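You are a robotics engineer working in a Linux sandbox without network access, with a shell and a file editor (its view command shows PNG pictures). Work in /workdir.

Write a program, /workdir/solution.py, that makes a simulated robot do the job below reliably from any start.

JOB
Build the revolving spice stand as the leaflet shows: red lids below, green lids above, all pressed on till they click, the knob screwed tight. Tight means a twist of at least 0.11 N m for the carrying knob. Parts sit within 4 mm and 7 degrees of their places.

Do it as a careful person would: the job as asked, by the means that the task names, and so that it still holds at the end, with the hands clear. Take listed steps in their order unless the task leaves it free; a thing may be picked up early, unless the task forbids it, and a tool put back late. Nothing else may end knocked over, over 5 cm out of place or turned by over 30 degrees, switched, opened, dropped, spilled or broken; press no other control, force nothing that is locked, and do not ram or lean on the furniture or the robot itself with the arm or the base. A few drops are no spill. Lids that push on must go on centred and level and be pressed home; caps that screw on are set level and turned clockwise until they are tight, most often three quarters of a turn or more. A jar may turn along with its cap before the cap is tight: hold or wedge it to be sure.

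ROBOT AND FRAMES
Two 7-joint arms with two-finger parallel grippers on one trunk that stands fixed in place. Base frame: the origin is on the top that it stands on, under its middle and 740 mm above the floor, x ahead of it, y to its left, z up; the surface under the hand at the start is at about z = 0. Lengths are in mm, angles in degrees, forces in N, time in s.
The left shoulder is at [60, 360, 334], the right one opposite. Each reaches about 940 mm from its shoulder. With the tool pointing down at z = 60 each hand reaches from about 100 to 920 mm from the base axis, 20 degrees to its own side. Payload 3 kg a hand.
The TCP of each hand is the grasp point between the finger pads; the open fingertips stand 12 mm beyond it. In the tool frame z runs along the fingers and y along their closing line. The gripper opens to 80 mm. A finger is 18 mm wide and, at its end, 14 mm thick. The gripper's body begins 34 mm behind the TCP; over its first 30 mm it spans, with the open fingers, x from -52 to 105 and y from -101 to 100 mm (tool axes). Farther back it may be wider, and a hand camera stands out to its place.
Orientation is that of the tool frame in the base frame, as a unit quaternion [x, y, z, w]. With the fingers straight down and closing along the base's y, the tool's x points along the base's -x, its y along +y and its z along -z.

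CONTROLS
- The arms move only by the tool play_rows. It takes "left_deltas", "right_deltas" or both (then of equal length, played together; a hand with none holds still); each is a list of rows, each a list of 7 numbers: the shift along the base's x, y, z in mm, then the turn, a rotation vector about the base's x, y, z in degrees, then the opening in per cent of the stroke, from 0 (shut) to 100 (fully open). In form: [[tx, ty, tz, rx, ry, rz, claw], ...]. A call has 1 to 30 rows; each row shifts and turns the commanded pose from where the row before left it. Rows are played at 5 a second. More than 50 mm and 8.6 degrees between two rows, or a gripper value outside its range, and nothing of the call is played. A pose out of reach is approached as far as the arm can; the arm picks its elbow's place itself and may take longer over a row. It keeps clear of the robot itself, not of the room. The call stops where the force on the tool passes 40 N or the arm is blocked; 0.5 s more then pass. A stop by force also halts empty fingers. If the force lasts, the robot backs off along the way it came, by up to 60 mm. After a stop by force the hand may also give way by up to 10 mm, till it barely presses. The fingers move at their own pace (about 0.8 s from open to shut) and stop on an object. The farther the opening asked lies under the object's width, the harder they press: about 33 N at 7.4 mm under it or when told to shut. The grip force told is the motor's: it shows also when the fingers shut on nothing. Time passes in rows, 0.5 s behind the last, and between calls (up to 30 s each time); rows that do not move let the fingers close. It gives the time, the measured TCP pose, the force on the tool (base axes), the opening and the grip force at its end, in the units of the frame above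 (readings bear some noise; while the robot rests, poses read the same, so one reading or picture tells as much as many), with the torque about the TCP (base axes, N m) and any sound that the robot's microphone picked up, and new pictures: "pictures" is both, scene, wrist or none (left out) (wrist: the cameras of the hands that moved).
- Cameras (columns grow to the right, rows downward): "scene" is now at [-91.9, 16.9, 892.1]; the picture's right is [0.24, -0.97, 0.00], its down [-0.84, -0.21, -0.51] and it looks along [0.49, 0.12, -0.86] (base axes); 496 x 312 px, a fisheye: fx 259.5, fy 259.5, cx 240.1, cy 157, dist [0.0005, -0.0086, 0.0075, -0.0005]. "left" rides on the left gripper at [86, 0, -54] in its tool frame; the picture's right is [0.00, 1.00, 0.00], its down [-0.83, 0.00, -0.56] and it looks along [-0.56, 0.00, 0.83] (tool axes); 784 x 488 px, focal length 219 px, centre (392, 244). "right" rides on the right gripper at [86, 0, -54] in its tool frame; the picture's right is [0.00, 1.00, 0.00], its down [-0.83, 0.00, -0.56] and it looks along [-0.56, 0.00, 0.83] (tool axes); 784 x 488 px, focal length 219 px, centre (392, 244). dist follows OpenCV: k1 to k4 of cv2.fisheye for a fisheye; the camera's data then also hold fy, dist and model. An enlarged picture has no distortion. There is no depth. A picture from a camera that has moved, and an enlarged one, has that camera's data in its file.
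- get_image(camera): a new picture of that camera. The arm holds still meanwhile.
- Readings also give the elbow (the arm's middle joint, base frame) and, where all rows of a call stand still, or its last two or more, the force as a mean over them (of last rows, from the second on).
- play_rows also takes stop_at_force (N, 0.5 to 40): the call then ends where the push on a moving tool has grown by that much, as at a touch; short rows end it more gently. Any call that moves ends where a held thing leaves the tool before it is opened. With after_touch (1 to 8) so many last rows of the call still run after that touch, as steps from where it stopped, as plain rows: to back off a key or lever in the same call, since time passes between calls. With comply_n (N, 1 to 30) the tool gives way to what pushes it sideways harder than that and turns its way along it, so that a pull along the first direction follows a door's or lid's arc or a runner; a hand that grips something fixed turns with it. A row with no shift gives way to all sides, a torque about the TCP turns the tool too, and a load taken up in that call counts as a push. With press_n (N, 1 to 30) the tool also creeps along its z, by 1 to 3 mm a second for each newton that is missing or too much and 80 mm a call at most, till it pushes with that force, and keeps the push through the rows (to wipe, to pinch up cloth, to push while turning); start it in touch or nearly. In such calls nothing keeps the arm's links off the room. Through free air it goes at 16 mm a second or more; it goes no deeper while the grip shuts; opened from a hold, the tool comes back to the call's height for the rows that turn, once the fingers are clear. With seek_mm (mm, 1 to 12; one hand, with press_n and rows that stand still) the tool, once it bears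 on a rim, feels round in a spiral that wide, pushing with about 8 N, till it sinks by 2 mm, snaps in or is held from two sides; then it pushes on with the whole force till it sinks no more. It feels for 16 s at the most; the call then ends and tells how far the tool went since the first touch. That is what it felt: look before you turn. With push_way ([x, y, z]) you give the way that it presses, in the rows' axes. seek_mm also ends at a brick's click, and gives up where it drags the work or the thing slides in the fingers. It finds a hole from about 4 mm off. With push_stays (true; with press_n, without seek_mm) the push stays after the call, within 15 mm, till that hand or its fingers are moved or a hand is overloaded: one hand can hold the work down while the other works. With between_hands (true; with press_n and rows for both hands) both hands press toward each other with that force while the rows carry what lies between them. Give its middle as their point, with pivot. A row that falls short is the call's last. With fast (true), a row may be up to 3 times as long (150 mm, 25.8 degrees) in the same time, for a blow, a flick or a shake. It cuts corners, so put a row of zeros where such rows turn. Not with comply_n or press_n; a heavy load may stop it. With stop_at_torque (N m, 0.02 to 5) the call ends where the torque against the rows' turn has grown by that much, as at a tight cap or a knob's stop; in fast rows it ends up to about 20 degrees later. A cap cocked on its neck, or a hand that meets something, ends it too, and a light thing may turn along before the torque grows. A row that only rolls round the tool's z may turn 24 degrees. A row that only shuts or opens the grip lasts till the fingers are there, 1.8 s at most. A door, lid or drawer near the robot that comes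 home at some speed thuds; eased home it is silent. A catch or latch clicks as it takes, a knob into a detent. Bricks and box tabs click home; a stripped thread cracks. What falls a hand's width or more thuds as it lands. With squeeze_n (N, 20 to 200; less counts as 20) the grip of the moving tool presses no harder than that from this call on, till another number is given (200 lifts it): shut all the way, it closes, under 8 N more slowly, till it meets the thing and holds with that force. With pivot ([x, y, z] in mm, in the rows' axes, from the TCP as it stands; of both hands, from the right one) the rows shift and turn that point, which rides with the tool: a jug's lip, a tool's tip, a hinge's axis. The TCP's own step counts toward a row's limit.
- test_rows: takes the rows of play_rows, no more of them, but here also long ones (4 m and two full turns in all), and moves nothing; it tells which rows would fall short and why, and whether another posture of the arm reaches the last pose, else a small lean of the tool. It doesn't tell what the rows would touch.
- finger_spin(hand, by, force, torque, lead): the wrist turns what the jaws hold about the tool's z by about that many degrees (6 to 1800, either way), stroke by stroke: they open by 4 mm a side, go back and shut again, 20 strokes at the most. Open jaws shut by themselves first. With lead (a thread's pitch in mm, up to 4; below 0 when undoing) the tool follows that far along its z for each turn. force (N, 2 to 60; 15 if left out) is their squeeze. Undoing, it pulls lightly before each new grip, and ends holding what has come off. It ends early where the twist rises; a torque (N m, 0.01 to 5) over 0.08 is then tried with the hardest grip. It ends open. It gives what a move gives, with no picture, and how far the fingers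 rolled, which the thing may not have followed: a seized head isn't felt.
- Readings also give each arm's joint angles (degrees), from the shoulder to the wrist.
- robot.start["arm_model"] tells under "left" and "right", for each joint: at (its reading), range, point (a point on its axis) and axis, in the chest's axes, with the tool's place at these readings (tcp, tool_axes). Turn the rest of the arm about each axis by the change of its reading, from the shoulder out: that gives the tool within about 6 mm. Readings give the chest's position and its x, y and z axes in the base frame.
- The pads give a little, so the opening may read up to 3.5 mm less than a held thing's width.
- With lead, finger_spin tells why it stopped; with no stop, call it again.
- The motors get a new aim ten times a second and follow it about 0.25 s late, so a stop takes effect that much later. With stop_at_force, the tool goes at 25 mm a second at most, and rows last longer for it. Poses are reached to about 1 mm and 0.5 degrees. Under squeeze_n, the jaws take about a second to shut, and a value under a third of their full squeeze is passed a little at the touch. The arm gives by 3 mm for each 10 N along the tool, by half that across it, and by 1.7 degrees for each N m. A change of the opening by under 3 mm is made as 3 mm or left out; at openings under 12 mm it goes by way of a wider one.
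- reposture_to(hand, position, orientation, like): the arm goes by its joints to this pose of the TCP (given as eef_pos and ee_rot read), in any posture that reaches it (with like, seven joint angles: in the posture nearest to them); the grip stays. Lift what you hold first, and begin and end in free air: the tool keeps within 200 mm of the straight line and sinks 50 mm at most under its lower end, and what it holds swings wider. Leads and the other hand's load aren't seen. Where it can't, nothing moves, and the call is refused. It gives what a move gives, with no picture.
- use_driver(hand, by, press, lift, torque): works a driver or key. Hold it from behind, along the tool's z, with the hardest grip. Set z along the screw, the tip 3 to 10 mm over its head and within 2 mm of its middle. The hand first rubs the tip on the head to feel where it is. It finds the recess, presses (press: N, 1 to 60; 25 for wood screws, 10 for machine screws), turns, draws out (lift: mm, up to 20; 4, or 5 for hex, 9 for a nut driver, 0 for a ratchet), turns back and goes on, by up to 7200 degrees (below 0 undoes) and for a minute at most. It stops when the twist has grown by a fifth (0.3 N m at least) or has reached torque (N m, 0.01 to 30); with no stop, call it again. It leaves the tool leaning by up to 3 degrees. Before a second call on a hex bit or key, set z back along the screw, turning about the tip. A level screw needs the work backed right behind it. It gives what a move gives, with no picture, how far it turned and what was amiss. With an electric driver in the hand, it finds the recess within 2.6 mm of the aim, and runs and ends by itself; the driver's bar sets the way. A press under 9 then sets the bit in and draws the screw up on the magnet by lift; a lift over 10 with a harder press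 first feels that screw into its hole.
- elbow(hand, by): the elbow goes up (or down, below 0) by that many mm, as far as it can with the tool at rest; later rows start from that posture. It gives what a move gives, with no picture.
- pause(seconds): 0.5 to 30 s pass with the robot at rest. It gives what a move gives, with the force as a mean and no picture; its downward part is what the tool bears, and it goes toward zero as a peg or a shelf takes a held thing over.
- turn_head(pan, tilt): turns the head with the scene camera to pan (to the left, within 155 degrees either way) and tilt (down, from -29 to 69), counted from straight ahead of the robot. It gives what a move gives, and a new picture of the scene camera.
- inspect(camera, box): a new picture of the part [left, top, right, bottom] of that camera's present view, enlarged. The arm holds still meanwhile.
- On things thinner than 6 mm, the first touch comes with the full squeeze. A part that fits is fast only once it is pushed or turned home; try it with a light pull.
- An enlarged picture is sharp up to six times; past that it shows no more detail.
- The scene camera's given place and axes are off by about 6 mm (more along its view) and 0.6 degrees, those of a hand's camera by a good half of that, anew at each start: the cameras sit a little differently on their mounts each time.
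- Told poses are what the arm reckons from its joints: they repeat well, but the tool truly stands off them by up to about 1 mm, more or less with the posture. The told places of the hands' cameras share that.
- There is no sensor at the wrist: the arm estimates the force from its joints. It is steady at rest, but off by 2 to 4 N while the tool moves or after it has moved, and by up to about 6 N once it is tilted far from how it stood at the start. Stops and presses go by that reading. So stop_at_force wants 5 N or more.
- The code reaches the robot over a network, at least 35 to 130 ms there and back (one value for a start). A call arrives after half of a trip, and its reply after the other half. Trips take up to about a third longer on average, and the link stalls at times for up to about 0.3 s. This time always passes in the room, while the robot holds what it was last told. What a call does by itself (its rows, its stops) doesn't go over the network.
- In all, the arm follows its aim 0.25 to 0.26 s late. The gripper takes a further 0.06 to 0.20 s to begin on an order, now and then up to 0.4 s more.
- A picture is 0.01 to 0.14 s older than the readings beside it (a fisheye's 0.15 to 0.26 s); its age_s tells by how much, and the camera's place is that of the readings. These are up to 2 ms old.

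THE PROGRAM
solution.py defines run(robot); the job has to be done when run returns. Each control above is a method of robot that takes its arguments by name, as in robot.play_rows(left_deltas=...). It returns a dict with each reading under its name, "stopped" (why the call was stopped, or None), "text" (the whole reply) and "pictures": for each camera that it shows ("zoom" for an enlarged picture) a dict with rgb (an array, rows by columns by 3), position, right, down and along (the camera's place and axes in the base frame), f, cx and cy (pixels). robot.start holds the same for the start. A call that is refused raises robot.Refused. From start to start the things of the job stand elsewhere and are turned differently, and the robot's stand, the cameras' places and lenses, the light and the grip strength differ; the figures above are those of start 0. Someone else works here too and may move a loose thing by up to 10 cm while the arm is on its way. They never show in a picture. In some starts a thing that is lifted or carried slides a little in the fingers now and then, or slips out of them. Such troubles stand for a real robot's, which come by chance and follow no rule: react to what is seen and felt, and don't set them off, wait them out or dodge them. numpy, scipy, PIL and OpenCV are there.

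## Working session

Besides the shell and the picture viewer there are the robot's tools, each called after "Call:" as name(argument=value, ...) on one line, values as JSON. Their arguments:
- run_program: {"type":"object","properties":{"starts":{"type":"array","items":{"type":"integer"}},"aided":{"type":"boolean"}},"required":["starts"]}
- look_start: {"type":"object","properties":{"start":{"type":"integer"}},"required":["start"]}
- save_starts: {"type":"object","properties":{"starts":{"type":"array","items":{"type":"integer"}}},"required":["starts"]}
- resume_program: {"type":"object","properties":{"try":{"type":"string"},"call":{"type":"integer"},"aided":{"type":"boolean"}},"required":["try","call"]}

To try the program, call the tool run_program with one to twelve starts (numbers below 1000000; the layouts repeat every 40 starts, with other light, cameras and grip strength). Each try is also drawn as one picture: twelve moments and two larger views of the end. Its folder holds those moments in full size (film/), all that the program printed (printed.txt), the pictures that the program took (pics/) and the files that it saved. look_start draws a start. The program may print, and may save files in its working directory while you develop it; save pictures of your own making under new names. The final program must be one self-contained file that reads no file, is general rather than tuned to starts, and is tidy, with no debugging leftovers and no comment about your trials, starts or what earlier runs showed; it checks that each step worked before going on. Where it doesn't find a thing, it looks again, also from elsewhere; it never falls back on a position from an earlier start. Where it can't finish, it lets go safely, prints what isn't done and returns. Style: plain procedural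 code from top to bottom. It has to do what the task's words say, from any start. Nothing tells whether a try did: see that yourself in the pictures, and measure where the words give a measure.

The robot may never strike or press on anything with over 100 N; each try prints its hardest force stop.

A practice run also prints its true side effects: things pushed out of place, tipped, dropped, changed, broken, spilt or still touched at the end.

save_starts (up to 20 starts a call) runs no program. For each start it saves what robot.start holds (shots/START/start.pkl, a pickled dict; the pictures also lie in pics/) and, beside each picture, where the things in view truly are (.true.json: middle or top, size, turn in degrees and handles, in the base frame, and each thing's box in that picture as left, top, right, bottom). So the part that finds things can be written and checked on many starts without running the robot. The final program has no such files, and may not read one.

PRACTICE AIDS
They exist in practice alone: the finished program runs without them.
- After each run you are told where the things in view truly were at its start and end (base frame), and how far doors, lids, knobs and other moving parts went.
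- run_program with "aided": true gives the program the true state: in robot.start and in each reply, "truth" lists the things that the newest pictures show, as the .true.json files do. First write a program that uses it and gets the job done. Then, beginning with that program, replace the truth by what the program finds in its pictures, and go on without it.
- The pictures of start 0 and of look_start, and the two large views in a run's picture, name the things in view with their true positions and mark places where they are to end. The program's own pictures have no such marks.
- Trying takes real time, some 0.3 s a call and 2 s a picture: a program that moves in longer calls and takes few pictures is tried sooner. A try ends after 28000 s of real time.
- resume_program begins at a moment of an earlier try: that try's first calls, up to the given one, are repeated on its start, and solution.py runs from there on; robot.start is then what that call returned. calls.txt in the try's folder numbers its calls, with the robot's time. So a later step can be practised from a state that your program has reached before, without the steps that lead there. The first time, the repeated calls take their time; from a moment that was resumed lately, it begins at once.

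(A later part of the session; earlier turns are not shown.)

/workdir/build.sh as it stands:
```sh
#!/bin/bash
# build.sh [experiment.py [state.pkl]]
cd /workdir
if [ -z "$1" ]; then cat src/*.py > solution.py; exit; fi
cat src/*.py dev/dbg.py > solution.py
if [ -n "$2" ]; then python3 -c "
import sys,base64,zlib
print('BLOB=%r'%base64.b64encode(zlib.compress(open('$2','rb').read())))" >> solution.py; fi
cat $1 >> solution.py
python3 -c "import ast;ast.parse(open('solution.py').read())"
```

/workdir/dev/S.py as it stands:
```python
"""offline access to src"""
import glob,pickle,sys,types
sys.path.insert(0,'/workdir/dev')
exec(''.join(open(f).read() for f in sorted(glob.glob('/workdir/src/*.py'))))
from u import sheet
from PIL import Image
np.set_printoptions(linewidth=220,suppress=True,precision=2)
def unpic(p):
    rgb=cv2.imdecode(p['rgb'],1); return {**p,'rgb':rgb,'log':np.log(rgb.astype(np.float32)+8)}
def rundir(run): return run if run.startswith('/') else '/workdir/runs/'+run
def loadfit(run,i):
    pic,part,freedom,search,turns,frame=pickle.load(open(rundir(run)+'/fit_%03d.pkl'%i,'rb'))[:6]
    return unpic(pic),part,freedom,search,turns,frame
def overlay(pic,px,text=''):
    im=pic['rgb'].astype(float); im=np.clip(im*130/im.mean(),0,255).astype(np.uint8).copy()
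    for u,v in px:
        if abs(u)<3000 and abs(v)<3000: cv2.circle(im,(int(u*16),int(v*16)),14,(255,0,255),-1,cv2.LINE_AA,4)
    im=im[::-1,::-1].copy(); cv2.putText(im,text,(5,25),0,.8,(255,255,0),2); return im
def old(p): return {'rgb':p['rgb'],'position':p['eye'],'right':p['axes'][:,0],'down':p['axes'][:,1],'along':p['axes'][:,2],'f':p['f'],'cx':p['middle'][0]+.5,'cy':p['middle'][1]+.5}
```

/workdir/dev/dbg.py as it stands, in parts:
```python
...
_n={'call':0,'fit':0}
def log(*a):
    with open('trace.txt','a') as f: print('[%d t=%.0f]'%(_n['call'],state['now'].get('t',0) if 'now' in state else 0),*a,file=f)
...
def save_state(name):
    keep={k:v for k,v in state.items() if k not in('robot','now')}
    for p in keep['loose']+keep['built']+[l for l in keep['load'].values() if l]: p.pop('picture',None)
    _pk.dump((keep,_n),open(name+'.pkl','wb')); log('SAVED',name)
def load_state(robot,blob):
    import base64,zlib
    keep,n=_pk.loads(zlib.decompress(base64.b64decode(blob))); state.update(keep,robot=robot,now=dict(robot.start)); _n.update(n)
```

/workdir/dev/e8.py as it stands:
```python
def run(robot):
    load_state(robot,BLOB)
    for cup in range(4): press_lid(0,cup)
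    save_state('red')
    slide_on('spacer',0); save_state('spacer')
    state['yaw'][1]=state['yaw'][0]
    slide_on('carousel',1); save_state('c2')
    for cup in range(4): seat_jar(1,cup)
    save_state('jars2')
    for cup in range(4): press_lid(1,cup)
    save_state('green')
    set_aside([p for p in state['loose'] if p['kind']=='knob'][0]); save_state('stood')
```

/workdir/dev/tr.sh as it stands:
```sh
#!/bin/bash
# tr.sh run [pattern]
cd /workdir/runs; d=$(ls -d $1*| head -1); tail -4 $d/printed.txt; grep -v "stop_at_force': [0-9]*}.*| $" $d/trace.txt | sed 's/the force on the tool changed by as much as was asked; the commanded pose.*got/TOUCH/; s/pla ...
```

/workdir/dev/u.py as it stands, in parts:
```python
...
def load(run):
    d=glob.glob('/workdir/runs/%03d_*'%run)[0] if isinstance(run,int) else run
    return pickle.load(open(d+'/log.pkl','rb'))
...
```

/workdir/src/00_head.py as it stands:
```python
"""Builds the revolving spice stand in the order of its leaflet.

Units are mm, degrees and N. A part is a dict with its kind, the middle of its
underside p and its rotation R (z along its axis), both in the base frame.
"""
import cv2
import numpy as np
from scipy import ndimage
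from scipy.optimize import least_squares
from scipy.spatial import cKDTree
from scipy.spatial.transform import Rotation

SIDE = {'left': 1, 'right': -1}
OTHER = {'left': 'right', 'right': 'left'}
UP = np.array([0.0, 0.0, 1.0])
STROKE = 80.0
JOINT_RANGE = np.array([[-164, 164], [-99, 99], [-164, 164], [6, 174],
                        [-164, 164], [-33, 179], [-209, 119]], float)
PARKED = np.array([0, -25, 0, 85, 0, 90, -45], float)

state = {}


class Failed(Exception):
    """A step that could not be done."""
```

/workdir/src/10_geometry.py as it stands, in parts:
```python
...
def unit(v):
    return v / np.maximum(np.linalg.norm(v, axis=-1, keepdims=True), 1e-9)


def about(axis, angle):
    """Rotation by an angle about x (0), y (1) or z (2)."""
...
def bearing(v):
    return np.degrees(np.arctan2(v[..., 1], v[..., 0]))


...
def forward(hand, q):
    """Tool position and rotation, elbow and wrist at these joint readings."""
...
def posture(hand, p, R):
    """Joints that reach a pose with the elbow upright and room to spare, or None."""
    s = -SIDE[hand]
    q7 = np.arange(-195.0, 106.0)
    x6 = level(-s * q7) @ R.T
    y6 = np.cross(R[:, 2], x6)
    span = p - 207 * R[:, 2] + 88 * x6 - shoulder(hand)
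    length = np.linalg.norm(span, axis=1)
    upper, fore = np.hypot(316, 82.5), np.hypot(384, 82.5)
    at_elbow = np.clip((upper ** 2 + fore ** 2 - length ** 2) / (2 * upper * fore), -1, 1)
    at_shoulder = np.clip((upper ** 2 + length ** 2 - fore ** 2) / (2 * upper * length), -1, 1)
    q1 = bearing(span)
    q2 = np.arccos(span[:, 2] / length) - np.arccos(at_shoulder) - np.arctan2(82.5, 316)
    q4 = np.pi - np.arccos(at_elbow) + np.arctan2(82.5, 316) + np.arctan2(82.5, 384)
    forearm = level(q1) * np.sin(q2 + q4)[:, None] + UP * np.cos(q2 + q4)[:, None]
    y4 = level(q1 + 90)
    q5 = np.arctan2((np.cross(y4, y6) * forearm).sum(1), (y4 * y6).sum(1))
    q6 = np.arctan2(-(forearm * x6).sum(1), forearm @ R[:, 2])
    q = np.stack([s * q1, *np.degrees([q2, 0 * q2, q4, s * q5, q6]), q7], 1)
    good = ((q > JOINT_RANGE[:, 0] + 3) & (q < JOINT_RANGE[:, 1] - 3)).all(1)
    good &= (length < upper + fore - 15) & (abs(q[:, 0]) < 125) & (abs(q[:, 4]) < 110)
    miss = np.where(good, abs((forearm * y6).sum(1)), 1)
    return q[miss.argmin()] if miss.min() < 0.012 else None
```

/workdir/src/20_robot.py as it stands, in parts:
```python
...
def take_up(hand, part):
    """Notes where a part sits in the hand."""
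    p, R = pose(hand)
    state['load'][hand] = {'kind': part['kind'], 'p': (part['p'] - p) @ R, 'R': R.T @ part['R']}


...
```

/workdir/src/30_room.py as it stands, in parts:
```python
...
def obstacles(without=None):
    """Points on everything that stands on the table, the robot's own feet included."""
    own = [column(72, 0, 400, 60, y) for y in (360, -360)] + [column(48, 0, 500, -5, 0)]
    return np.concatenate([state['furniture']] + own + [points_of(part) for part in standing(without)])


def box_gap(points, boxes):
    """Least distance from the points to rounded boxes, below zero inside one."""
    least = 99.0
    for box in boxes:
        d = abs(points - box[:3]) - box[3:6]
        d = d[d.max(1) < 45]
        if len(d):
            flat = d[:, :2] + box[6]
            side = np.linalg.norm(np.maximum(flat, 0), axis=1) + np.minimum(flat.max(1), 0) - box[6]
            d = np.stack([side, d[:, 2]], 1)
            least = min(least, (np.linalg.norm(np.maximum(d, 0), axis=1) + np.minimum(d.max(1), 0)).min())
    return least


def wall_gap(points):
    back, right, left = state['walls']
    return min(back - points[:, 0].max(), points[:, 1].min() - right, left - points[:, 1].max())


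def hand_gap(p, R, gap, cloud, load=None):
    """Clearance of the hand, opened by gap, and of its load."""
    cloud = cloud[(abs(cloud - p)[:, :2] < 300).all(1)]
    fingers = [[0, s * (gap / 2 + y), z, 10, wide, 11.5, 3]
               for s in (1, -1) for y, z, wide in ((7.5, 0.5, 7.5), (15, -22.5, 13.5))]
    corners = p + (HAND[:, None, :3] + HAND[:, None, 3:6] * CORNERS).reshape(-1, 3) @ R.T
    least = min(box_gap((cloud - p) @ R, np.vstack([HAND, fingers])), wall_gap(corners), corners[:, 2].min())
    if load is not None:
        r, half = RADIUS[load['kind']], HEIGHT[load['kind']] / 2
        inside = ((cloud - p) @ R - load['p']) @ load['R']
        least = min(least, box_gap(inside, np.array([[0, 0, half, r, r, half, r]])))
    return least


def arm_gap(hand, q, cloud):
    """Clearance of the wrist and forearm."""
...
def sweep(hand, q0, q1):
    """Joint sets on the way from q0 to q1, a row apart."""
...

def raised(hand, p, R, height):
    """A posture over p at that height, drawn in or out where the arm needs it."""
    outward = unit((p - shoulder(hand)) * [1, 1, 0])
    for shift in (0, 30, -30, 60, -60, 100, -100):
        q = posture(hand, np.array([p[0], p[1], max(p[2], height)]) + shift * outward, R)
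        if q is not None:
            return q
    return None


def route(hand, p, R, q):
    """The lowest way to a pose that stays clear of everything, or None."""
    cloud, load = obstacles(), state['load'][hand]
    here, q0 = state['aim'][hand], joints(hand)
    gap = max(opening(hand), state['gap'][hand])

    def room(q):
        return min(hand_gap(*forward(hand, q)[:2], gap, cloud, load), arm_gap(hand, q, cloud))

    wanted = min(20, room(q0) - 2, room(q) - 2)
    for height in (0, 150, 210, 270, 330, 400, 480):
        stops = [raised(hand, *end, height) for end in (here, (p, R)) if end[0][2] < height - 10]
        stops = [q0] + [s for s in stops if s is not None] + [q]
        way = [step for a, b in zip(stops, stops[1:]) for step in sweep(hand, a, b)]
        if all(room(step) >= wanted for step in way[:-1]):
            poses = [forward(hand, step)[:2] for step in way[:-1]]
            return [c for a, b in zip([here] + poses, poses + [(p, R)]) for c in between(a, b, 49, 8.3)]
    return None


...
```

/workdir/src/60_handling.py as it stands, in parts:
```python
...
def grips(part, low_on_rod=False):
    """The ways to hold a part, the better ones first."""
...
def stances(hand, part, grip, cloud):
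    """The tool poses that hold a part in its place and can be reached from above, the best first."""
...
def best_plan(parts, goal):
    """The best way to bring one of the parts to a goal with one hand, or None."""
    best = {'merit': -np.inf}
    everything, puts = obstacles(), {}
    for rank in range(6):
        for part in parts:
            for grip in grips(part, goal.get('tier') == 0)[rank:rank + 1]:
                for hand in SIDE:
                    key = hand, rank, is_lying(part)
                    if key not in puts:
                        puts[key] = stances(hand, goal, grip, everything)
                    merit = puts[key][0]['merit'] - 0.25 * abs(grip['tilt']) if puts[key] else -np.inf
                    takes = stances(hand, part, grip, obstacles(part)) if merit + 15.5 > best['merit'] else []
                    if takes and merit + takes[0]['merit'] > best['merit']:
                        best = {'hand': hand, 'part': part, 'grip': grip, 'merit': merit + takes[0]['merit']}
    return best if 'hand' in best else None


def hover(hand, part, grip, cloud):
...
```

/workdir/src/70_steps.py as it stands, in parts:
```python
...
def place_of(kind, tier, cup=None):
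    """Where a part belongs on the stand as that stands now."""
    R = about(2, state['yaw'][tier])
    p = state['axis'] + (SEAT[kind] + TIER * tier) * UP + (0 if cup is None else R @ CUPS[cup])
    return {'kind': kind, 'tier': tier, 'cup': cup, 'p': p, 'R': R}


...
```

Call:
resume_program(try="017_start2", call=218)

```text
start 2: the program crashed; ended at 351 s after 59 calls; force stops 0; side effects: spice lid1 is still touched; picture: runs/018_start2/film.png
truly, at the start (base frame, mm): spice stand foot middle [359.0, 66.0, 81.0], turned -9.0 degrees; jar carousel middle [483.0, 268.0, 15.0], turned -89.0 degrees; spice jar middle [222.0, 469.0, 34.0], turned -95.0 degrees; spice jar middle [348.0, 210.0, 34.0], turned 175.0 degrees; spice jar middle [306.0, 346.0, 34.0], turned 166.0 degrees; spice jar middle [497.0, 461.0, 34.0], turned -19.0 degrees; jar carousel middle [659.0, -108.0, 15.0], turned -109.0 degrees; spice jar middle [493.0, -170.0, 34.0], turned -64.0 degrees; spice jar middle [333.0, -414.0, 34.0], turned 71.0 degrees; spice jar middle [516.0, -342.0, 34.0], turned 128.0 degrees; spice jar middle [450.0, -436.0, 34.0], turned 79.0 degrees; spacer tube middle [553.0, 401.0, 35.0], turned -120.0 degrees; jar lid middle [544.0, 42.0, 9.0], turned -7.0 degrees; jar lid middle [100.0, 37.0, 9.0], turned 68.0 degrees; jar lid middle [126.0, 199.0, 9.0], turned -4.0 degrees; jar lid middle [292.0, -188.0, 9.0], turned -68.0 degrees
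truly, at the end (base frame, mm): spice stand foot middle [359.0, 66.0, 81.0], turned -9.0 degrees; jar carousel middle [483.0, 268.0, 15.0], turned -89.0 degrees; spice jar middle [222.0, 469.0, 34.0], turned -95.0 degrees; spice jar middle [348.0, 210.0, 34.0], turned 175.0 degrees; spice jar middle [333.0, 20.0, 58.0], turned 152.0 degrees; spice jar middle [497.0, 461.0, 34.0], turned -19.0 degrees; jar carousel middle [359.0, 66.0, 35.0], turned -75.0 degrees; spice jar middle [313.0, 92.0, 58.0], turned 42.0 degrees; spice jar middle [406.0, 40.0, 58.0], turned -64.0 degrees; spice jar middle [386.0, 113.0, 58.0], turned 172.0 degrees; spice jar middle [450.0, -436.0, 34.0], turned 79.0 degrees; spacer tube middle [553.0, 401.0, 35.0], turned -120.0 degrees; jar lid middle [386.0, 113.0, 91.0], turned 23.0 degrees; jar lid middle [99.0, 38.0, 84.0], turned 68.0 degrees; jar lid middle [313.0, 92.0, 91.0], turned -143.0 degrees; jar lid middle [447.0, -253.0, 9.0], turned 95.0 degrees
Traceback (most recent call last):
  File "solution.py", line 1164, in run
    for cup in range(4): press_lid(0,cup)
                         ~~~~~~~~~^^^^^^^
  File "solution.py", line 1039, in press_lid
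    hand, grip = fetch(place_of(kind, tier, cup))
                 ~~~~~^^^^^^^^^^^^^^^^^^^^^^^^^^^
  File "solution.py", line 1003, in fetch
    hover(hand, goal, grip, obstacles())
    ~~~~~^^^^^^^^^^^^^^^^^^^^^^^^^^^^^^^
  File "solution.py", line 870, in hover
    raise Failed(f"the {hand} hand finds no way to the {part['kind']}")
<run_path>.Failed: the left hand finds no way to the red lid
```

```bash
cd /workdir; W=150 dev/tr.sh 018 'JAR|PLAN|SAVED|LID|THREAD|ASIDE|spacer|rod|knob'
```

```text
    ~~~~~^^^^^^^^^^^^^^^^^^^^^^^^^^^^^^^
  File "solution.py", line 870, in hover
    raise Failed(f"the {hand} hand finds no way to the {part['kind']}")
<run_path>.Failed: the left hand finds no way to the red lid
[218 t=261] PLAN red lid 0 right [546.  39.   0.] 0 29.524663187620803
[238 t=292] LID [-0.58 -0.41  0.57] True 0.0
[239 t=293] LID [-0.2   0.77 -1.53] True 0.0
[243 t=296] PLAN red lid 1 left [ 297. -195.    0.] 0 26.195778776546256
[263 t=332] LID [ 0.77 -0.69  0.71] True 0.0
[264 t=333] LID [ 0.47 -0.66 -0.39] True 0.0
[268 t=335] PLAN red lid 2 left [99. 33.  0.] 0 21.165961691573038
```

```bash
cd /workdir; W=420 dev/tr.sh 018 | tail -12; tail -8 runs/018*/calls.txt
```

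```text
[259 t=328] fit 59 red lid match 1.00 p [312.62  93.08 141.81] mv [-0.62  0.07  0.04] turn [-0.08 -0.02 -0.  ]
[260 t=328] fit 60 carousel match 0.85 p [358.17  66.    19.97] mv [-1.12  0.67 -0.03] turn [-0.05  0.04  0.02]
[261 t=328] fit 61 jar match 0.85 p [311.86  92.5   24.22] mv [ 0.4  -0.6   0.02] turn [-0.07 -0.01 -0.24]
[263 t=332] left {'stop_at_force': 6} p [312.4, 91.9, 96.7] F [-0.7, 0.6, 2.1] T [-0.22, 0.05, -0.11] open 44.5 | stopped in row 4 (left hand): TOUCH
[263 t=332] LID [ 0.77 -0.69  0.71] True 0.0
[264 t=333] left {'stop_at_force': 12} p [312.1, 91.9, 95.6] F [-0.2, 1.3, 3.4] T [-0.21, 0.18, 0.12] open 44.5 | heard: snap / stopped in row 3 (left hand): TOUCH
[264 t=333] LID [ 0.47 -0.66 -0.39] True 0.0
[267 t=335] fit 62 carousel match 0.88 p [359.16  66.35  19.97] mv [ 1.    0.36 -0.03] turn [-0.04  0.02  0.59]
[268 t=335] fit 63 red lid match 0.99 p [312.58  92.39  81.92] mv [ 0.4  -0.59 -0.08] turn [ 0.07 -0.2   0.6 ]
[268 t=335] PLAN red lid 2 left [99. 33.  0.] 0 21.165961691573038
[272 t=344] fit 64 red lid match 0.99 p [99.1  37.14 -0.11] mv [ 0.1   4.14 -0.11] turn [ 0.   -0.   -0.02]
[277 t=351] fit 65 red lid match 0.93 p [98.54 38.13 74.56] mv [ 0.3  -0.95  0.22] turn [ 0.25 -0.07  0.01]
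270 342.7 s play_rows
271 344.1 s reposture_to
272 344.2 s inspect
273 345.3 s play_rows
274 347.6 s play_rows
275 349.3 s play_rows
276 350.7 s play_rows
277 350.8 s inspect
```

```bash
cd /workdir; python3 - <<'E'
s=open('dev/dbg.py').read()
s=s.replace("""    keep={k:v for k,v in state.items() if k not in('robot','now')}
""","""    keep={k:v for k,v in state.items() if k not in('robot','now','views')}
    keep['_now']={k:v for k,v in state['now'].items() if k.startswith(('left_','right_'))}
""")
s=s.replace("state.update(keep,robot=robot,now=dict(robot.start))","keep.pop('_now',0); state.update(keep,robot=robot,now=dict(robot.start))")
s+='''def _failed(self,*a):
    Exception.__init__(self,*a); log('FAILED',*a); save_state('failed_%d'%_n['call'])
Failed.__init__=_failed
'''
open('dev/dbg.py','w').write(s)
s=open('dev/S.py').read()
s+='''def loadstate(path):
    keep,n=pickle.load(open(glob.glob('/workdir/runs/'+path)[0],'rb')); state.clear(); state.update(keep); state['now']=keep.get('_now',{})
def set_hand(hand,q):
    p,R=forward(hand,q)[:2]; state['aim'][hand]=(p,R)
    state['now'].update({hand+'_eef_pos':p,hand+'_ee_rot':Rotation.from_matrix(R).as_quat(),hand+'_joint angles':q,hand+'_opening':45})
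'''
open('dev/S.py','w').write(s)
E
cat > /tmp/s.py <<'E'
import sys,time; sys.path.insert(0,'/workdir/dev')
from S import *
loadstate('017*/jars.pkl')
lid=[p for p in state['loose'] if p['kind']=='red lid' and p['p'][0]<110][0]; lid['p']=np.array([99,37.,0])
g=grips(lid)[0]; st=stances('left',lid,g,obstacles(lid)); print([(round(bearing(-s['R'][:,0])),round(s['merit'],1)) for s in st])
q=posture('left',st[0]['over'],st[0]['R']); print(q); set_hand('left',q); state['gap']['left']=0
state['loose']=[p for p in state['loose'] if p is not lid]; take_up('left',{**lid,'p':lid['p']+75*UP})
goal=place_of('red lid',0,2); pu=stances('left',goal,g,obstacles()); print(len(pu))
cloud=obstacles()
def room(q): return round(hand_gap(*forward('left',q)[:2],45,cloud,state['load']['left'])),round(arm_gap('left',q,cloud))
print(room(q))
for h in (150,210,270,330,400):
    r=raised('left',st[0]['over'],st[0]['R'],h); print(h,r,r is not None and [room(s) for s in sweep('left',q,r)])
    q1=posture('left',pu[0]['over'],pu[0]['R']); r1=raised('left',pu[0]['over'],pu[0]['R'],h); print('   ',r1,[room(s) for s in sweep('left',r,r1)])
import cProfile
cProfile.run("best_plan([p for p in state['loose'] if p['kind']=='red lid'],goal)",sort='tottime')
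E
python3 /tmp/s.py | head -32 | cut -c1-330
```

```text
[]Traceback (most recent call last):
  File "/tmp/s.py", line 6, in <module>
    q=posture('left',st[0]['over'],st[0]['R']); print(q); set_hand('left',q); state['gap']['left']=0
                     ~~^^^
IndexError: list index out of range
```

```bash
cd /workdir; cat > /tmp/s.py <<'E'
import sys,time; sys.path.insert(0,'/workdir/dev')
from S import *
loadstate('017*/jars.pkl')
lid=[p for p in state['loose'] if p['kind']=='red lid' and p['p'][0]<110][0]; lid['p']=np.array([99.1,37.14,-.1])
cloud=obstacles(lid)
for g in grips(lid)[:3]:
  for yaw in range(0,360,15):
    R=about(2,yaw)@g['R']; p=lid['p']+g['p']; q=[posture('left',p+u*UP,R) for u in (0,75)]
    h=hand_gap(p,R,61,cloud)
    if h>0: print(g['tilt'],yaw,round(h,1),q[0],q[1] is not None,[round(arm_gap('left',x,cloud)) for x in q if x is not None])
E
python3 /tmp/s.py | cut -c1-330; grep -n "reposture" runs/018*/trace.txt | tail -2
```

```text
0 60 6.7 [ 95.69  19.46   0.   160.58  53.69  -0.03 102.  ] False [-55]
0 165 11.4 [  83.13   18.17    0.    165.12    0.13   -3.3  -112.  ] True [14, 14]
0 180 8.0 [ 83.13  18.17   0.   165.12   0.13  -3.3  -97.  ] True [14, 14]
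0 195 10.2 [ 83.13  18.17   0.   165.12   0.13  -3.3  -82.  ] True [14, 14]
0 210 8.9 [ 83.13  18.17   0.   165.12   0.13  -3.3  -67.  ] True [14, 14]
0 225 8.8 [ 83.13  18.17   0.   165.12   0.13  -3.3  -52.  ] True [14, 14]
0 240 6.3 [ 83.13  18.17   0.   165.12   0.13  -3.3  -37.  ] True [14, 14]
15 60 6.7 None True [-53]
15 75 4.6 [  74.31   25.06    0.    169.32  -16.61  -28.31 -195.  ] True [76, 112]
15 330 13.3 [ 85.13  17.23   0.   157.32  41.71  18.65  14.  ] True [-55, -33]
-15 150 13.3 [  85.13   17.23    0.    157.32   41.71   18.65 -166.  ] True [-55, -33]
-15 165 20.7 [  86.26   17.33    0.    157.22   54.93   17.51 -163.  ] True [-53, -31]
-15 180 19.9 [  87.5    17.53    0.    156.93   68.22   16.2  -160.  ] True [-49, -30]
-15 195 10.7 [  88.77   17.84    0.    156.38   81.52   14.71 -157.  ] True [-43, -33]
-15 210 10.3 [ 57.89  27.15   0.   153.88 -88.25 -15.    -4.  ] True [49, -37]
-15 225 10.3 [  90.89   18.99    0.    153.89  109.54   11.03 -153.  ] True [-39, -45]
-15 240 22.2 [ 68.93  24.65   0.   167.73 -28.4  -24.69 -24.  ] True [86, -53]
-15 255 4.6 [ 74.31  25.06   0.   169.32 -16.61 -28.31 -15.  ] True [76, 112]
```

```bash
cd /workdir; python3 - <<'E'
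s=open('src/10_geometry.py').read()
s=s.replace("""    miss = np.where(good, abs((forearm * y6).sum(1)), 1)
    return q[miss.argmin()] if miss.min() < 0.012 else None
""","""    miss = abs((forearm * y6).sum(1))
    good &= miss < 0.012
    return q[np.where(good, miss + abs(q5) / 30, 1).argmin()] if good.any() else None
""")
open('src/10_geometry.py','w').write(s)
s=open('src/30_room.py').read()
s=s.replace('''def raised(hand, p, R, height):
    """A posture over p at that height, drawn in or out where the arm needs it."""
''','''def raised(hand, p, R, height, pull):
    """A posture over p at that height, pulled toward the open table and drawn in or out as the arm needs."""
    p = p + pull * unit(([420, 220 * SIDE[hand], 0] - p) * [1, 1, 0])
''')
s=s.replace('''    for height in (0, 150, 210, 270, 330, 400, 480):
        stops = [raised(hand, *end, height) for end in (here, (p, R)) if end[0][2] < height - 10]
''','''    for pulls, height in product(((0, 0), (150, 0), (0, 150), (150, 150)), (0, 150, 210, 270, 330, 400, 480)):
        stops = [raised(hand, *end, height, pull) for end, pull in zip((here, (p, R)), pulls)
                 if end[0][2] < height - 10 or pull]
''')
s=s.replace("if all(room(step) >= wanted for step in way[:-1]):","if all(room(step) >= wanted for step in way[:-1:3] + way[1:-1:3] + way[2:-1:3]):")
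open('src/30_room.py','w').write(s)
s=open('src/00_head.py').read()
s=s.replace('"""\nimport cv2','"""\nfrom itertools import product\n\nimport cv2')
open('src/00_head.py','w').write(s)
s=open('src/60_handling.py').read()
s=s.replace("""'merit': merit + takes[0]['merit']}
""","""'merit': merit + takes[0]['merit']}
        if best['merit'] > 21 and rank % 2 == 0:
            break
""")
open('src/60_handling.py','w').write(s)
E
cat > /tmp/s.py <<'E'
import sys,time; sys.path.insert(0,'/workdir/dev')
from S import *
loadstate('017*/jars.pkl')
goal=place_of('red lid',0,2)
import cProfile
cProfile.run("best_plan([p for p in state['loose'] if p['kind']=='red lid'],goal)",'/tmp/prof')
import pstats; pstats.Stats('/tmp/prof').sort_stats('cumtime').print_stats(12)
lid=[p for p in state['loose'] if p['kind']=='red lid' and p['p'][0]<110][0]; lid['p']=np.array([99,37.,0])
g=grips(lid)[0]; st=stances('left',lid,g,obstacles(lid)); print([(round(bearing(-s['R'][:,0])),round(s['merit'],1)) for s in st])
q=posture('left',st[0]['over'],st[0]['R']); print(q); set_hand('left',q); state['gap']['left']=0
state['loose']=[p for p in state['loose'] if p is not lid]; take_up('left',{**lid,'p':lid['p']+75*UP})
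pu=stances('left',goal,g,obstacles()); print(len(pu),len(obstacles()),len(state['furniture']))
t=time.time(); w=route('left',pu[0]['over'],pu[0]['R'],posture('left',pu[0]['over'],pu[0]['R'])); print(time.time()-t, w and np.array([x[0] for x in w]).round().tolist())
E
python3 /tmp/s.py | cut -c1-700 | grep -v '^$'
```

```text
Thu Dec 31 18:04:28 2026    /tmp/prof
         345198 function calls (343910 primitive calls) in 2.021 seconds
   Ordered by: cumulative time
   List reduced from 108 to 12 due to restriction <12>
   ncalls  tottime  percall  cumtime  percall filename:lineno(function)
        1    0.000    0.000    2.021    2.021 {built-in method builtins.exec}
        1    0.000    0.000    2.020    2.020 <string>:1(<module>)
        1    0.000    0.000    2.020    2.020 <string>:852(best_plan)
        8    0.011    0.001    1.919    0.240 <string>:826(stances)
      332    0.073    0.000    1.591    0.005 <string>:322(hand_gap)
      332    0.338    0.001    1.470    0.004 <string>:303(box_gap)
    22752    1.179    0.000    1.179    0.000 {method 'reduce' of 'numpy.ufunc' objects}
    10356    0.005    0.000    1.062    0.000 {method 'max' of 'numpy.ndarray' objects}
      384    0.060    0.000    0.165    0.000 <string>:135(posture)
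      192    0.001    0.000    0.135    0.001 <string>:844(<genexpr>)
      128    0.022    0.000    0.135    0.001 <string>:336(arm_gap)
[(165, np.float64(9.6)), (-165, np.float64(9.6)), (-135, np.float64(9.3)), (-150, np.float64(9.2)), (180, np.float64(8.4)), (-120, np.float64(7.9))]
[  83.16   -1.69   -0.    169.1     0.15   12.59 -112.  ]
9 17813 3796
0.3779439926147461 [[138.0, 41.0, 104.0], [176.0, 51.0, 119.0], [213.0, 66.0, 134.0], [247.0, 87.0, 150.0], [252.0, 82.0, 151.0], [257.0, 77.0, 152.0], [263.0, 72.0, 153.0], [268.0, 68.0, 154.0], [274.0, 63.0, 154.0], [279.0, 58.0, 155.0], [285.0, 54.0, 155.0], [291.0, 49.0, 156.0], [296.0, 45.0, 156.0], [302.0, 40.0, 156.0], [308.0, 36.0, 156.0], [314.0, 32.0, 156.0], [320.0, 27.0, 156.0], [325.0, 23.0, 156.0], [332.0, 20.0, 156.0]]
```

```bash
cd /workdir; python3 - <<'E'
s=open('src/30_room.py').read()
a=s.index('def box_gap'); b=s.index('def wall_gap')
s=s[:a]+'''def box_gap(points, boxes):
    """Least distance from the points to rounded boxes, below zero inside one."""
    least, points = 30.0, np.ascontiguousarray(points.T)
    for box in boxes:
        d = abs(points - box[:3, None]) - box[3:6, None]
        x, y, z = d[:, (d < 30).all(0)]
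        x, y = x + box[6], y + box[6]
        side = np.hypot(np.maximum(x, 0), np.maximum(y, 0)) + np.minimum(np.maximum(x, y), 0) - box[6]
        gaps = np.hypot(np.maximum(side, 0), np.maximum(z, 0)) + np.minimum(np.maximum(side, z), 0)
        least = gaps.min(initial=least)
    return least


'''+s[b:]
s=s.replace("    cloud = cloud[(abs(cloud - p)[:, :2] < 300).all(1)]\n","    cloud = cloud[(abs(cloud[:, 0] - p[0]) < 300) & (abs(cloud[:, 1] - p[1]) < 300) & (cloud[:, 2] > p[2] - 130)]\n")
open('src/30_room.py','w').write(s)
E
./build.sh dev/e8.py runs/017_start2/jars.pkl
```

```text
(no output)
```

Call:
resume_program(try="017_start2", call=218)

```text
start 2: the program crashed; ended at 370 s after 89 calls; force stops 0; side effects: spice lid2 is still touched; picture: runs/019_start2/film.png
truly, at the start (base frame, mm): spice stand foot middle [359.0, 66.0, 81.0], turned -9.0 degrees; jar carousel middle [483.0, 268.0, 15.0], turned -89.0 degrees; spice jar middle [222.0, 469.0, 34.0], turned -95.0 degrees; spice jar middle [348.0, 210.0, 34.0], turned 175.0 degrees; spice jar middle [306.0, 346.0, 34.0], turned 166.0 degrees; spice jar middle [497.0, 461.0, 34.0], turned -19.0 degrees; jar carousel middle [659.0, -108.0, 15.0], turned -109.0 degrees; spice jar middle [493.0, -170.0, 34.0], turned -64.0 degrees; spice jar middle [333.0, -414.0, 34.0], turned 71.0 degrees; spice jar middle [516.0, -342.0, 34.0], turned 128.0 degrees; spice jar middle [450.0, -436.0, 34.0], turned 79.0 degrees; spacer tube middle [553.0, 401.0, 35.0], turned -120.0 degrees; jar lid middle [544.0, 42.0, 9.0], turned -7.0 degrees; jar lid middle [100.0, 37.0, 9.0], turned 68.0 degrees; jar lid middle [126.0, 199.0, 9.0], turned -4.0 degrees; jar lid middle [292.0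, -188.0, 9.0], turned -68.0 degrees
truly, at the end (base frame, mm): spice stand foot middle [359.0, 66.0, 81.0], turned -9.0 degrees; jar carousel middle [483.0, 268.0, 15.0], turned -89.0 degrees; spice jar middle [222.0, 469.0, 34.0], turned -95.0 degrees; spice jar middle [348.0, 210.0, 34.0], turned 175.0 degrees; spice jar middle [334.0, 20.0, 58.0], turned 153.0 degrees; spice jar middle [497.0, 461.0, 34.0], turned -19.0 degrees; jar carousel middle [359.0, 67.0, 35.0], turned -73.0 degrees; spice jar middle [312.0, 92.0, 58.0], turned 43.0 degrees; spice jar middle [407.0, 42.0, 58.0], turned -63.0 degrees; spice jar middle [385.0, 114.0, 58.0], turned 173.0 degrees; spacer tube middle [553.0, 401.0, 35.0], turned -120.0 degrees; jar lid middle [334.0, 20.0, 91.0], turned 113.0 degrees; jar lid middle [125.0, 198.0, 83.0], turned -4.0 degrees; jar lid middle [312.0, 92.0, 91.0], turned -142.0 degrees; jar lid middle [215.0, 103.0, 9.0], turned -13.0 degrees; jar lid middle [216.0, 230.0, 9.0], turned 103.0 degrees
Traceback (most recent call last):
  File "solution.py", line 1174, in run
    for cup in range(4): press_lid(0,cup)
                         ~~~~~~~~~^^^^^^^
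  File "solution.py", line 1045, in press_lid
    hand, grip = fetch(place_of(kind, tier, cup))
                 ~~~~~^^^^^^^^^^^^^^^^^^^^^^^^^^^
  File "solution.py", line 1009, in fetch
    hover(hand, goal, grip, obstacles())
    ~~~~~^^^^^^^^^^^^^^^^^^^^^^^^^^^^^^^
  File "solution.py", line 876, in hover
    raise Failed(f"the {hand} hand finds no way to the {part['kind']}")
<run_path>.Failed: the right hand finds no way to the red lid
```

```bash
cd /workdir; W=150 dev/tr.sh 019 'JAR|PLAN|SAVED|LID|THREAD|ASIDE|spacer|rod|knob'
```

```text
    ~~~~~^^^^^^^^^^^^^^^^^^^^^^^^^^^^^^^
  File "solution.py", line 876, in hover
    raise Failed(f"the {hand} hand finds no way to the {part['kind']}")
<run_path>.Failed: the right hand finds no way to the red lid
[218 t=261] PLAN red lid 0 right [546.  39.   0.] 0 29.524663187620803
[238 t=288] LID [-0.4  -0.28  0.4 ] True 0.0
[239 t=289] LID [-0.25  0.12 -1.3 ] True 0.0
[243 t=292] PLAN red lid 1 left [ 297. -195.    0.] 0 26.1874431197742
[263 t=322] LID [ 0.98 -0.94  0.99] True 0.0
[264 t=323] LID [ 0.58 -0.81  0.09] True 0.0
[268 t=325] PLAN red lid 2 left [99. 33.  0.] 0 21.171394550878965
[284 t=343] LID [0.52 0.56 0.43] True 0.0
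[285 t=344] LID [ 0.62 -0.68 -0.77] True 0.0
[289 t=347] PLAN red lid 3 right [126. 198.   0.] 30 20.102243114826965
[307 t=369] SAVED failed_307
```

```bash
cd /workdir && ls && ls runs dev src && wc -l src/*.py && cat build.sh && cat src/00_head.py src/05_parts.py src/10_geometry.py src/20_robot.py
```

```text
build.sh
dev
pics
runs
shots
solution.py
src
start0
tmp
dev:
S.py
dbg.py
e1.py
e2.py
e3.py
e4.py
e5.py
e6.py
e7.py
e8.py
f1.py
f2.py
f3.py
f4.py
f5.py
fitdim.py
kin.py
lib0.py
show.py
tr.sh
u.py
v1.py
v2.py

runs:
002_start1
003_start1
004_start1
005_start1
006_start1
007_start0
007_start2
008_start0
008_start10
008_start11
008_start13
008_start16
008_start18
008_start5
008_start6
009_start2
010_start2
011_start2
012_start2
013_start2
014_start2
015_start2
016_start2
017_start2
018_start2
019_start2

src:
00_head.py
05_parts.py
10_geometry.py
20_robot.py
30_room.py
40_vision.py
50_survey.py
60_handling.py
70_steps.py
80_begin.py
   29 src/00_head.py
   41 src/05_parts.py
   90 src/10_geometry.py
  109 src/20_robot.py
  140 src/30_room.py
  229 src/40_vision.py
  135 src/50_survey.py
  171 src/60_handling.py
  166 src/70_steps.py
   14 src/80_begin.py
 1124 total
#!/bin/bash
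# build.sh [experiment.py [state.pkl]]
cd /workdir
if [ -z "$1" ]; then cat src/*.py > solution.py; exit; fi
cat src/*.py dev/dbg.py > solution.py
if [ -n "$2" ]; then python3 -c "
import sys,base64,zlib
print('BLOB=%r'%base64.b64encode(zlib.compress(open('$2','rb').read())))" >> solution.py; fi
cat $1 >> solution.py
python3 -c "import ast;ast.parse(open('solution.py').read())"
"""Builds the revolving spice stand in the order of its leaflet.

Units are mm, degrees and N. A part is a dict with its kind, the middle of its
underside p and its rotation R (z along its axis), both in the base frame.
"""
from itertools import product

import cv2
import numpy as np
from scipy import ndimage
from scipy.optimize import least_squares
from scipy.spatial import cKDTree
from scipy.spatial.transform import Rotation

SIDE = {'left': 1, 'right': -1}
OTHER = {'left': 'right', 'right': 'left'}
UP = np.array([0.0, 0.0, 1.0])
STROKE = 80.0
JOINT_RANGE = np.array([[-164, 164], [-99, 99], [-164, 164], [6, 174],
                        [-164, 164], [-33, 179], [-209, 119]], float)
PARKED = np.array([0, -25, 0, 85, 0, 90, -45], float)

state = {}


class Failed(Exception):
    """A step that could not be done."""


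# ------------------------------------------------------------------- parts

# Profiles (radius, height) from the middle of the underside to the middle of the top.
LID = [(0, 0), (22.67, 0), (22.67, 16.5), (21.2, 18), (0, 18)]
PROFILE = {
    'foot': [(0, 0), (67.7, 0), (67.7, 9.3), (66, 11), (0, 11)],
    'rod': [(0, 162), (3.95, 162), (2.96, 163), (0, 163)],
    'carousel': [(0, 0), (81.85, 0), (81.85, 4.2), (0, 4.2)],
    'jar': [(0, 2.2), (21.9, 2.2), (21.9, 56), (0, 56)],
    'red lid': LID,
    'green lid': LID,
    'spacer': [(0, 0), (11.95, 0), (11.95, 70), (0, 70)],
    'knob': [(0, 0), (11.95, 0), (11.95, 52.5), (15.8, 56.3), (15.8, 74.1), (12.7, 77.2), (0, 77.2)],
}
RADIUS = {kind: max(r for r, _ in profile) for kind, profile in PROFILE.items()}
HEIGHT = {kind: profile[-1][1] for kind, profile in PROFILE.items()} | {'carousel': 30.0, 'jar': 68.0}
COUNT = {'foot': 1, 'carousel': 2, 'red lid': 4, 'green lid': 4, 'knob': 1, 'spacer': 1, 'jar': 8}

CUP_CIRCLE, CUP_OUTSIDE, CUP_INSIDE, CUP_RIM, CUP_FLOOR = 54.0, 26.15, 24.65, 16.0, 4.2
HUB, BORE = 12.95, 4.5
CUPS = CUP_CIRCLE * np.array([[1, 0, 0], [0, 1, 0], [-1, 0, 0], [0, -1, 0]])
ROD_TOP, TIER = 163.0, 100.0

# Height of each part's underside in the lower tier; the upper one stands TIER higher.
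SEAT = {'foot': 0.0, 'carousel': 20.0, 'jar': 24.2, 'red lid': 82.0, 'green lid': 82.0, 'spacer': 50.0, 'knob': 50.0}

# The parts as solid cylinders: radius, lowest and highest z, and the x and y of the axis.
PIECES = {kind: [(RADIUS[kind], 0, HEIGHT[kind], 0, 0)] for kind in PROFILE} | {
    'foot': [(68, 0, 11, 0, 0), (21, 11, 20, 0, 0), (4, 20, ROD_TOP, 0, 0)],
    'carousel': [(82, 0, CUP_FLOOR, 0, 0), (HUB, 0, 30, 0, 0), *((CUP_OUTSIDE, 0, CUP_RIM, x, y) for x, y, _ in CUPS)],
    'jar': [(22, 0, 56, 0, 0), (18.4, 56, 68, 0, 0)],
    'rod': [(4, ROD_TOP - 2, ROD_TOP, 0, 0)],
    'knob': [(12, 0, 54, 0, 0), (16, 54, 77, 0, 0)],
}

# Weights on the logarithms of red, green and blue that make a part brighter than its ground.
TINT = {'foot': (-1, -0.2, 0.7), 'knob': (-1, -0.2, 0.7), 'rod': (0.33, 0.33, 0.33),
        'carousel': (0.2, 0.3, 0.5), 'spacer': (-0.3, 0.3, 0.8), 'jar': (-1.2, 0.15, 1.65),
        'red lid': (1, -0.7, -0.3), 'green lid': (-1, 1, 0)}


# ---------------------------------------------------------------- geometry

def unit(v):
    return v / np.maximum(np.linalg.norm(v, axis=-1, keepdims=True), 1e-9)


def about(axis, angle):
    """Rotation by an angle about x (0), y (1) or z (2)."""
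    c, s = np.cos(np.radians(angle)), np.sin(np.radians(angle))
    i, j = (axis + 1) % 3, (axis + 2) % 3
    R = np.eye(3)
    R[i, i], R[i, j], R[j, i], R[j, j] = c, -s, s, c
    return R


def turn_of(R):
    return Rotation.from_matrix(R).as_rotvec(degrees=True)


def turned(vector):
    return Rotation.from_rotvec(vector, degrees=True).as_matrix()


def level(angle):
    """Level unit vector(s) at these angles from the x axis."""
    a = np.radians(angle)
    return np.stack([np.cos(a), np.sin(a), 0 * a], -1)


def bearing(v):
    return np.degrees(np.arctan2(v[..., 1], v[..., 0]))


def lean(axis):
    """Angle of a unit vector from straight up."""
    return np.degrees(np.arccos(np.clip(axis[2], -1, 1)))


def apart(a, b):
    return float(np.linalg.norm((a - b)[:2]))


def pointing(yaw, tilt=0.0):
    """Tool rotation, fingers down. The camera looks toward yaw; a tilt raises it."""
    return about(2, yaw) @ about(1, 180 + tilt)


# -------------------------------------------------------------- kinematics

def shoulder(hand):
    return np.array([60.0, 360.0 * SIDE[hand], 334.0])


def forward(hand, q):
    """Tool position and rotation, elbow and wrist at these joint readings."""
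    s = -SIDE[hand]
    R = about(2, s * q[0]) @ about(1, q[1]) @ about(2, s * q[2])
    elbow = shoulder(hand) + R @ [82.5, 0, 316]
    R = R @ about(1, q[3])
    wrist = elbow + R @ [-82.5, 0, 384]
    R = R @ about(2, s * q[4]) @ about(1, q[5])
    return wrist + R @ [-88, 0, 207], R @ about(2, s * q[6]), elbow, wrist


def posture(hand, p, R):
    """Joints that reach a pose with the elbow upright and room to spare, or None."""
    s = -SIDE[hand]
    q7 = np.arange(-195.0, 106.0)
    x6 = level(-s * q7) @ R.T
    y6 = np.cross(R[:, 2], x6)
    span = p - 207 * R[:, 2] + 88 * x6 - shoulder(hand)
    length = np.linalg.norm(span, axis=1)
    upper, fore = np.hypot(316, 82.5), np.hypot(384, 82.5)
    at_elbow = np.clip((upper ** 2 + fore ** 2 - length ** 2) / (2 * upper * fore), -1, 1)
    at_shoulder = np.clip((upper ** 2 + length ** 2 - fore ** 2) / (2 * upper * length), -1, 1)
    q1 = bearing(span)
    q2 = np.arccos(span[:, 2] / length) - np.arccos(at_shoulder) - np.arctan2(82.5, 316)
    q4 = np.pi - np.arccos(at_elbow) + np.arctan2(82.5, 316) + np.arctan2(82.5, 384)
    forearm = level(q1) * np.sin(q2 + q4)[:, None] + UP * np.cos(q2 + q4)[:, None]
    y4 = level(q1 + 90)
    q5 = np.arctan2((np.cross(y4, y6) * forearm).sum(1), (y4 * y6).sum(1))
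    q6 = np.arctan2(-(forearm * x6).sum(1), forearm @ R[:, 2])
    q = np.stack([s * q1, *np.degrees([q2, 0 * q2, q4, s * q5, q6]), q7], 1)
    good = ((q > JOINT_RANGE[:, 0] + 3) & (q < JOINT_RANGE[:, 1] - 3)).all(1)
    good &= (length < upper + fore - 15) & (abs(q[:, 0]) < 125) & (abs(q[:, 4]) < 110)
    miss = abs((forearm * y6).sum(1))
    good &= miss < 0.012
    return q[np.where(good, miss + abs(q5) / 30, 1).argmin()] if good.any() else None


# ------------------------------------------------------------- robot calls

def call(control, **arguments):
    reply = getattr(state['robot'], control)(**arguments)
    state['now'].update(reply)
    return reply


def pose(hand):
    now = state['now']
    return (np.array(now[hand + '_eef_pos'], float),
            Rotation.from_quat(now[hand + '_ee_rot']).as_matrix())


def joints(hand):
    return np.array(state['now'][hand + '_joint angles'], float)


def opening(hand):
    return state['now'][hand + '_opening']


def carried(hand):
    """The part that a hand holds, in the base frame, or None."""
    load = state['load'][hand]
    p, R = pose(hand)
    return load and {**load, 'p': p + R @ load['p'], 'R': R @ load['R']}


def take_up(hand, part):
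    """Notes where a part sits in the hand."""
    p, R = pose(hand)
    state['load'][hand] = {'kind': part['kind'], 'p': (part['p'] - p) @ R, 'R': R.T @ part['R']}


def between(a, b, step=45.0, turn=8.0):
    """Poses on the straight way from pose a to pose b."""
    shift, spin = b[0] - a[0], turn_of(b[1] @ a[1].T)
    n = int(np.ceil(max(np.linalg.norm(shift) / step, np.linalg.norm(spin) / turn, 1)))
    return [(a[0] + shift * i / n, turned(spin * i / n) @ a[1]) for i in range(1, n + 1)]


def rows_for(hand, poses):
    """Rows through the poses, in the tenths that the robot plays, and the pose where they end."""
    p, R = state['aim'][hand]
    rows = []
    for next_p, next_R in poses:
        shift, turn = np.round(next_p - p, 1), np.round(turn_of(next_R @ R.T), 1)
        rows.append([*shift.tolist(), *turn.tolist(), 100 * state['gap'][hand] / STROKE])
        p, R = p + shift, turned(turn) @ R
    return rows, (p, R)


def in_reach(hand, poses):
    stride = int(np.ceil(len(poses) / 30))
    rows = rows_for(hand, poses[::-1][::stride][::-1])[0]
    return 'fall short' not in call('test_rows', **{hand + '_deltas': rows})['text']


def play(hand, poses, may_stop=False, **options):
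    """Moves through the poses and gives the last reply."""
    for i in range(0, len(poses), 30):
        rows, end = rows_for(hand, poses[i:i + 30])
        reply = call('play_rows', **{hand + '_deltas': rows}, **options)
        strayed = np.linalg.norm(pose(hand)[0] - end[0]) > 6
        state['aim'][hand] = pose(hand) if reply['stopped'] or strayed or 'press_n' in options else end
        if not may_stop and (reply['stopped'] or strayed):
            raise Failed(f"the {hand} hand stopped short: {reply['stopped']}")
        if reply['stopped']:
            break
    return reply


def glide(hand, p, R=None, step=45.0, **options):
    aim = state['aim'][hand]
    return play(hand, between(aim, (p, aim[1] if R is None else R), step), **options)


def rise(hand, by, step=45.0, **options):
    return glide(hand, state['aim'][hand][0] + by * UP, step=step, **options)


def jaws(hand, gap, **options):
    state['gap'][hand] = float(np.clip(gap, 0, STROKE))
    return play(hand, [state['aim'][hand]], **options)


def reposture(hand, p, R, q):
    """Goes by the joints to a pose close by, which also sets the elbow upright."""
    try:
        reply = call('reposture_to', hand=hand, position=p.tolist(), like=q.tolist(),
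                     orientation=Rotation.from_matrix(R).as_quat().tolist())
    except state['robot'].Refused:
        return
    state['aim'][hand] = pose(hand) if reply['stopped'] else (p, R)
    if reply['stopped']:
        raise Failed(f"the {hand} hand stopped short: {reply['stopped']}")


def settle(hand, point, goal, within=0.3):
    """Trims the arm until a point of the tool frame stands on the plumb line of goal."""
    for _ in range(5):
        p, R = pose(hand)
        miss = (goal - p - R @ point) * [1, 1, 0]
        if np.linalg.norm(miss) < within:
            break
        glide(hand, state['aim'][hand][0] + 0.8 * miss)
```

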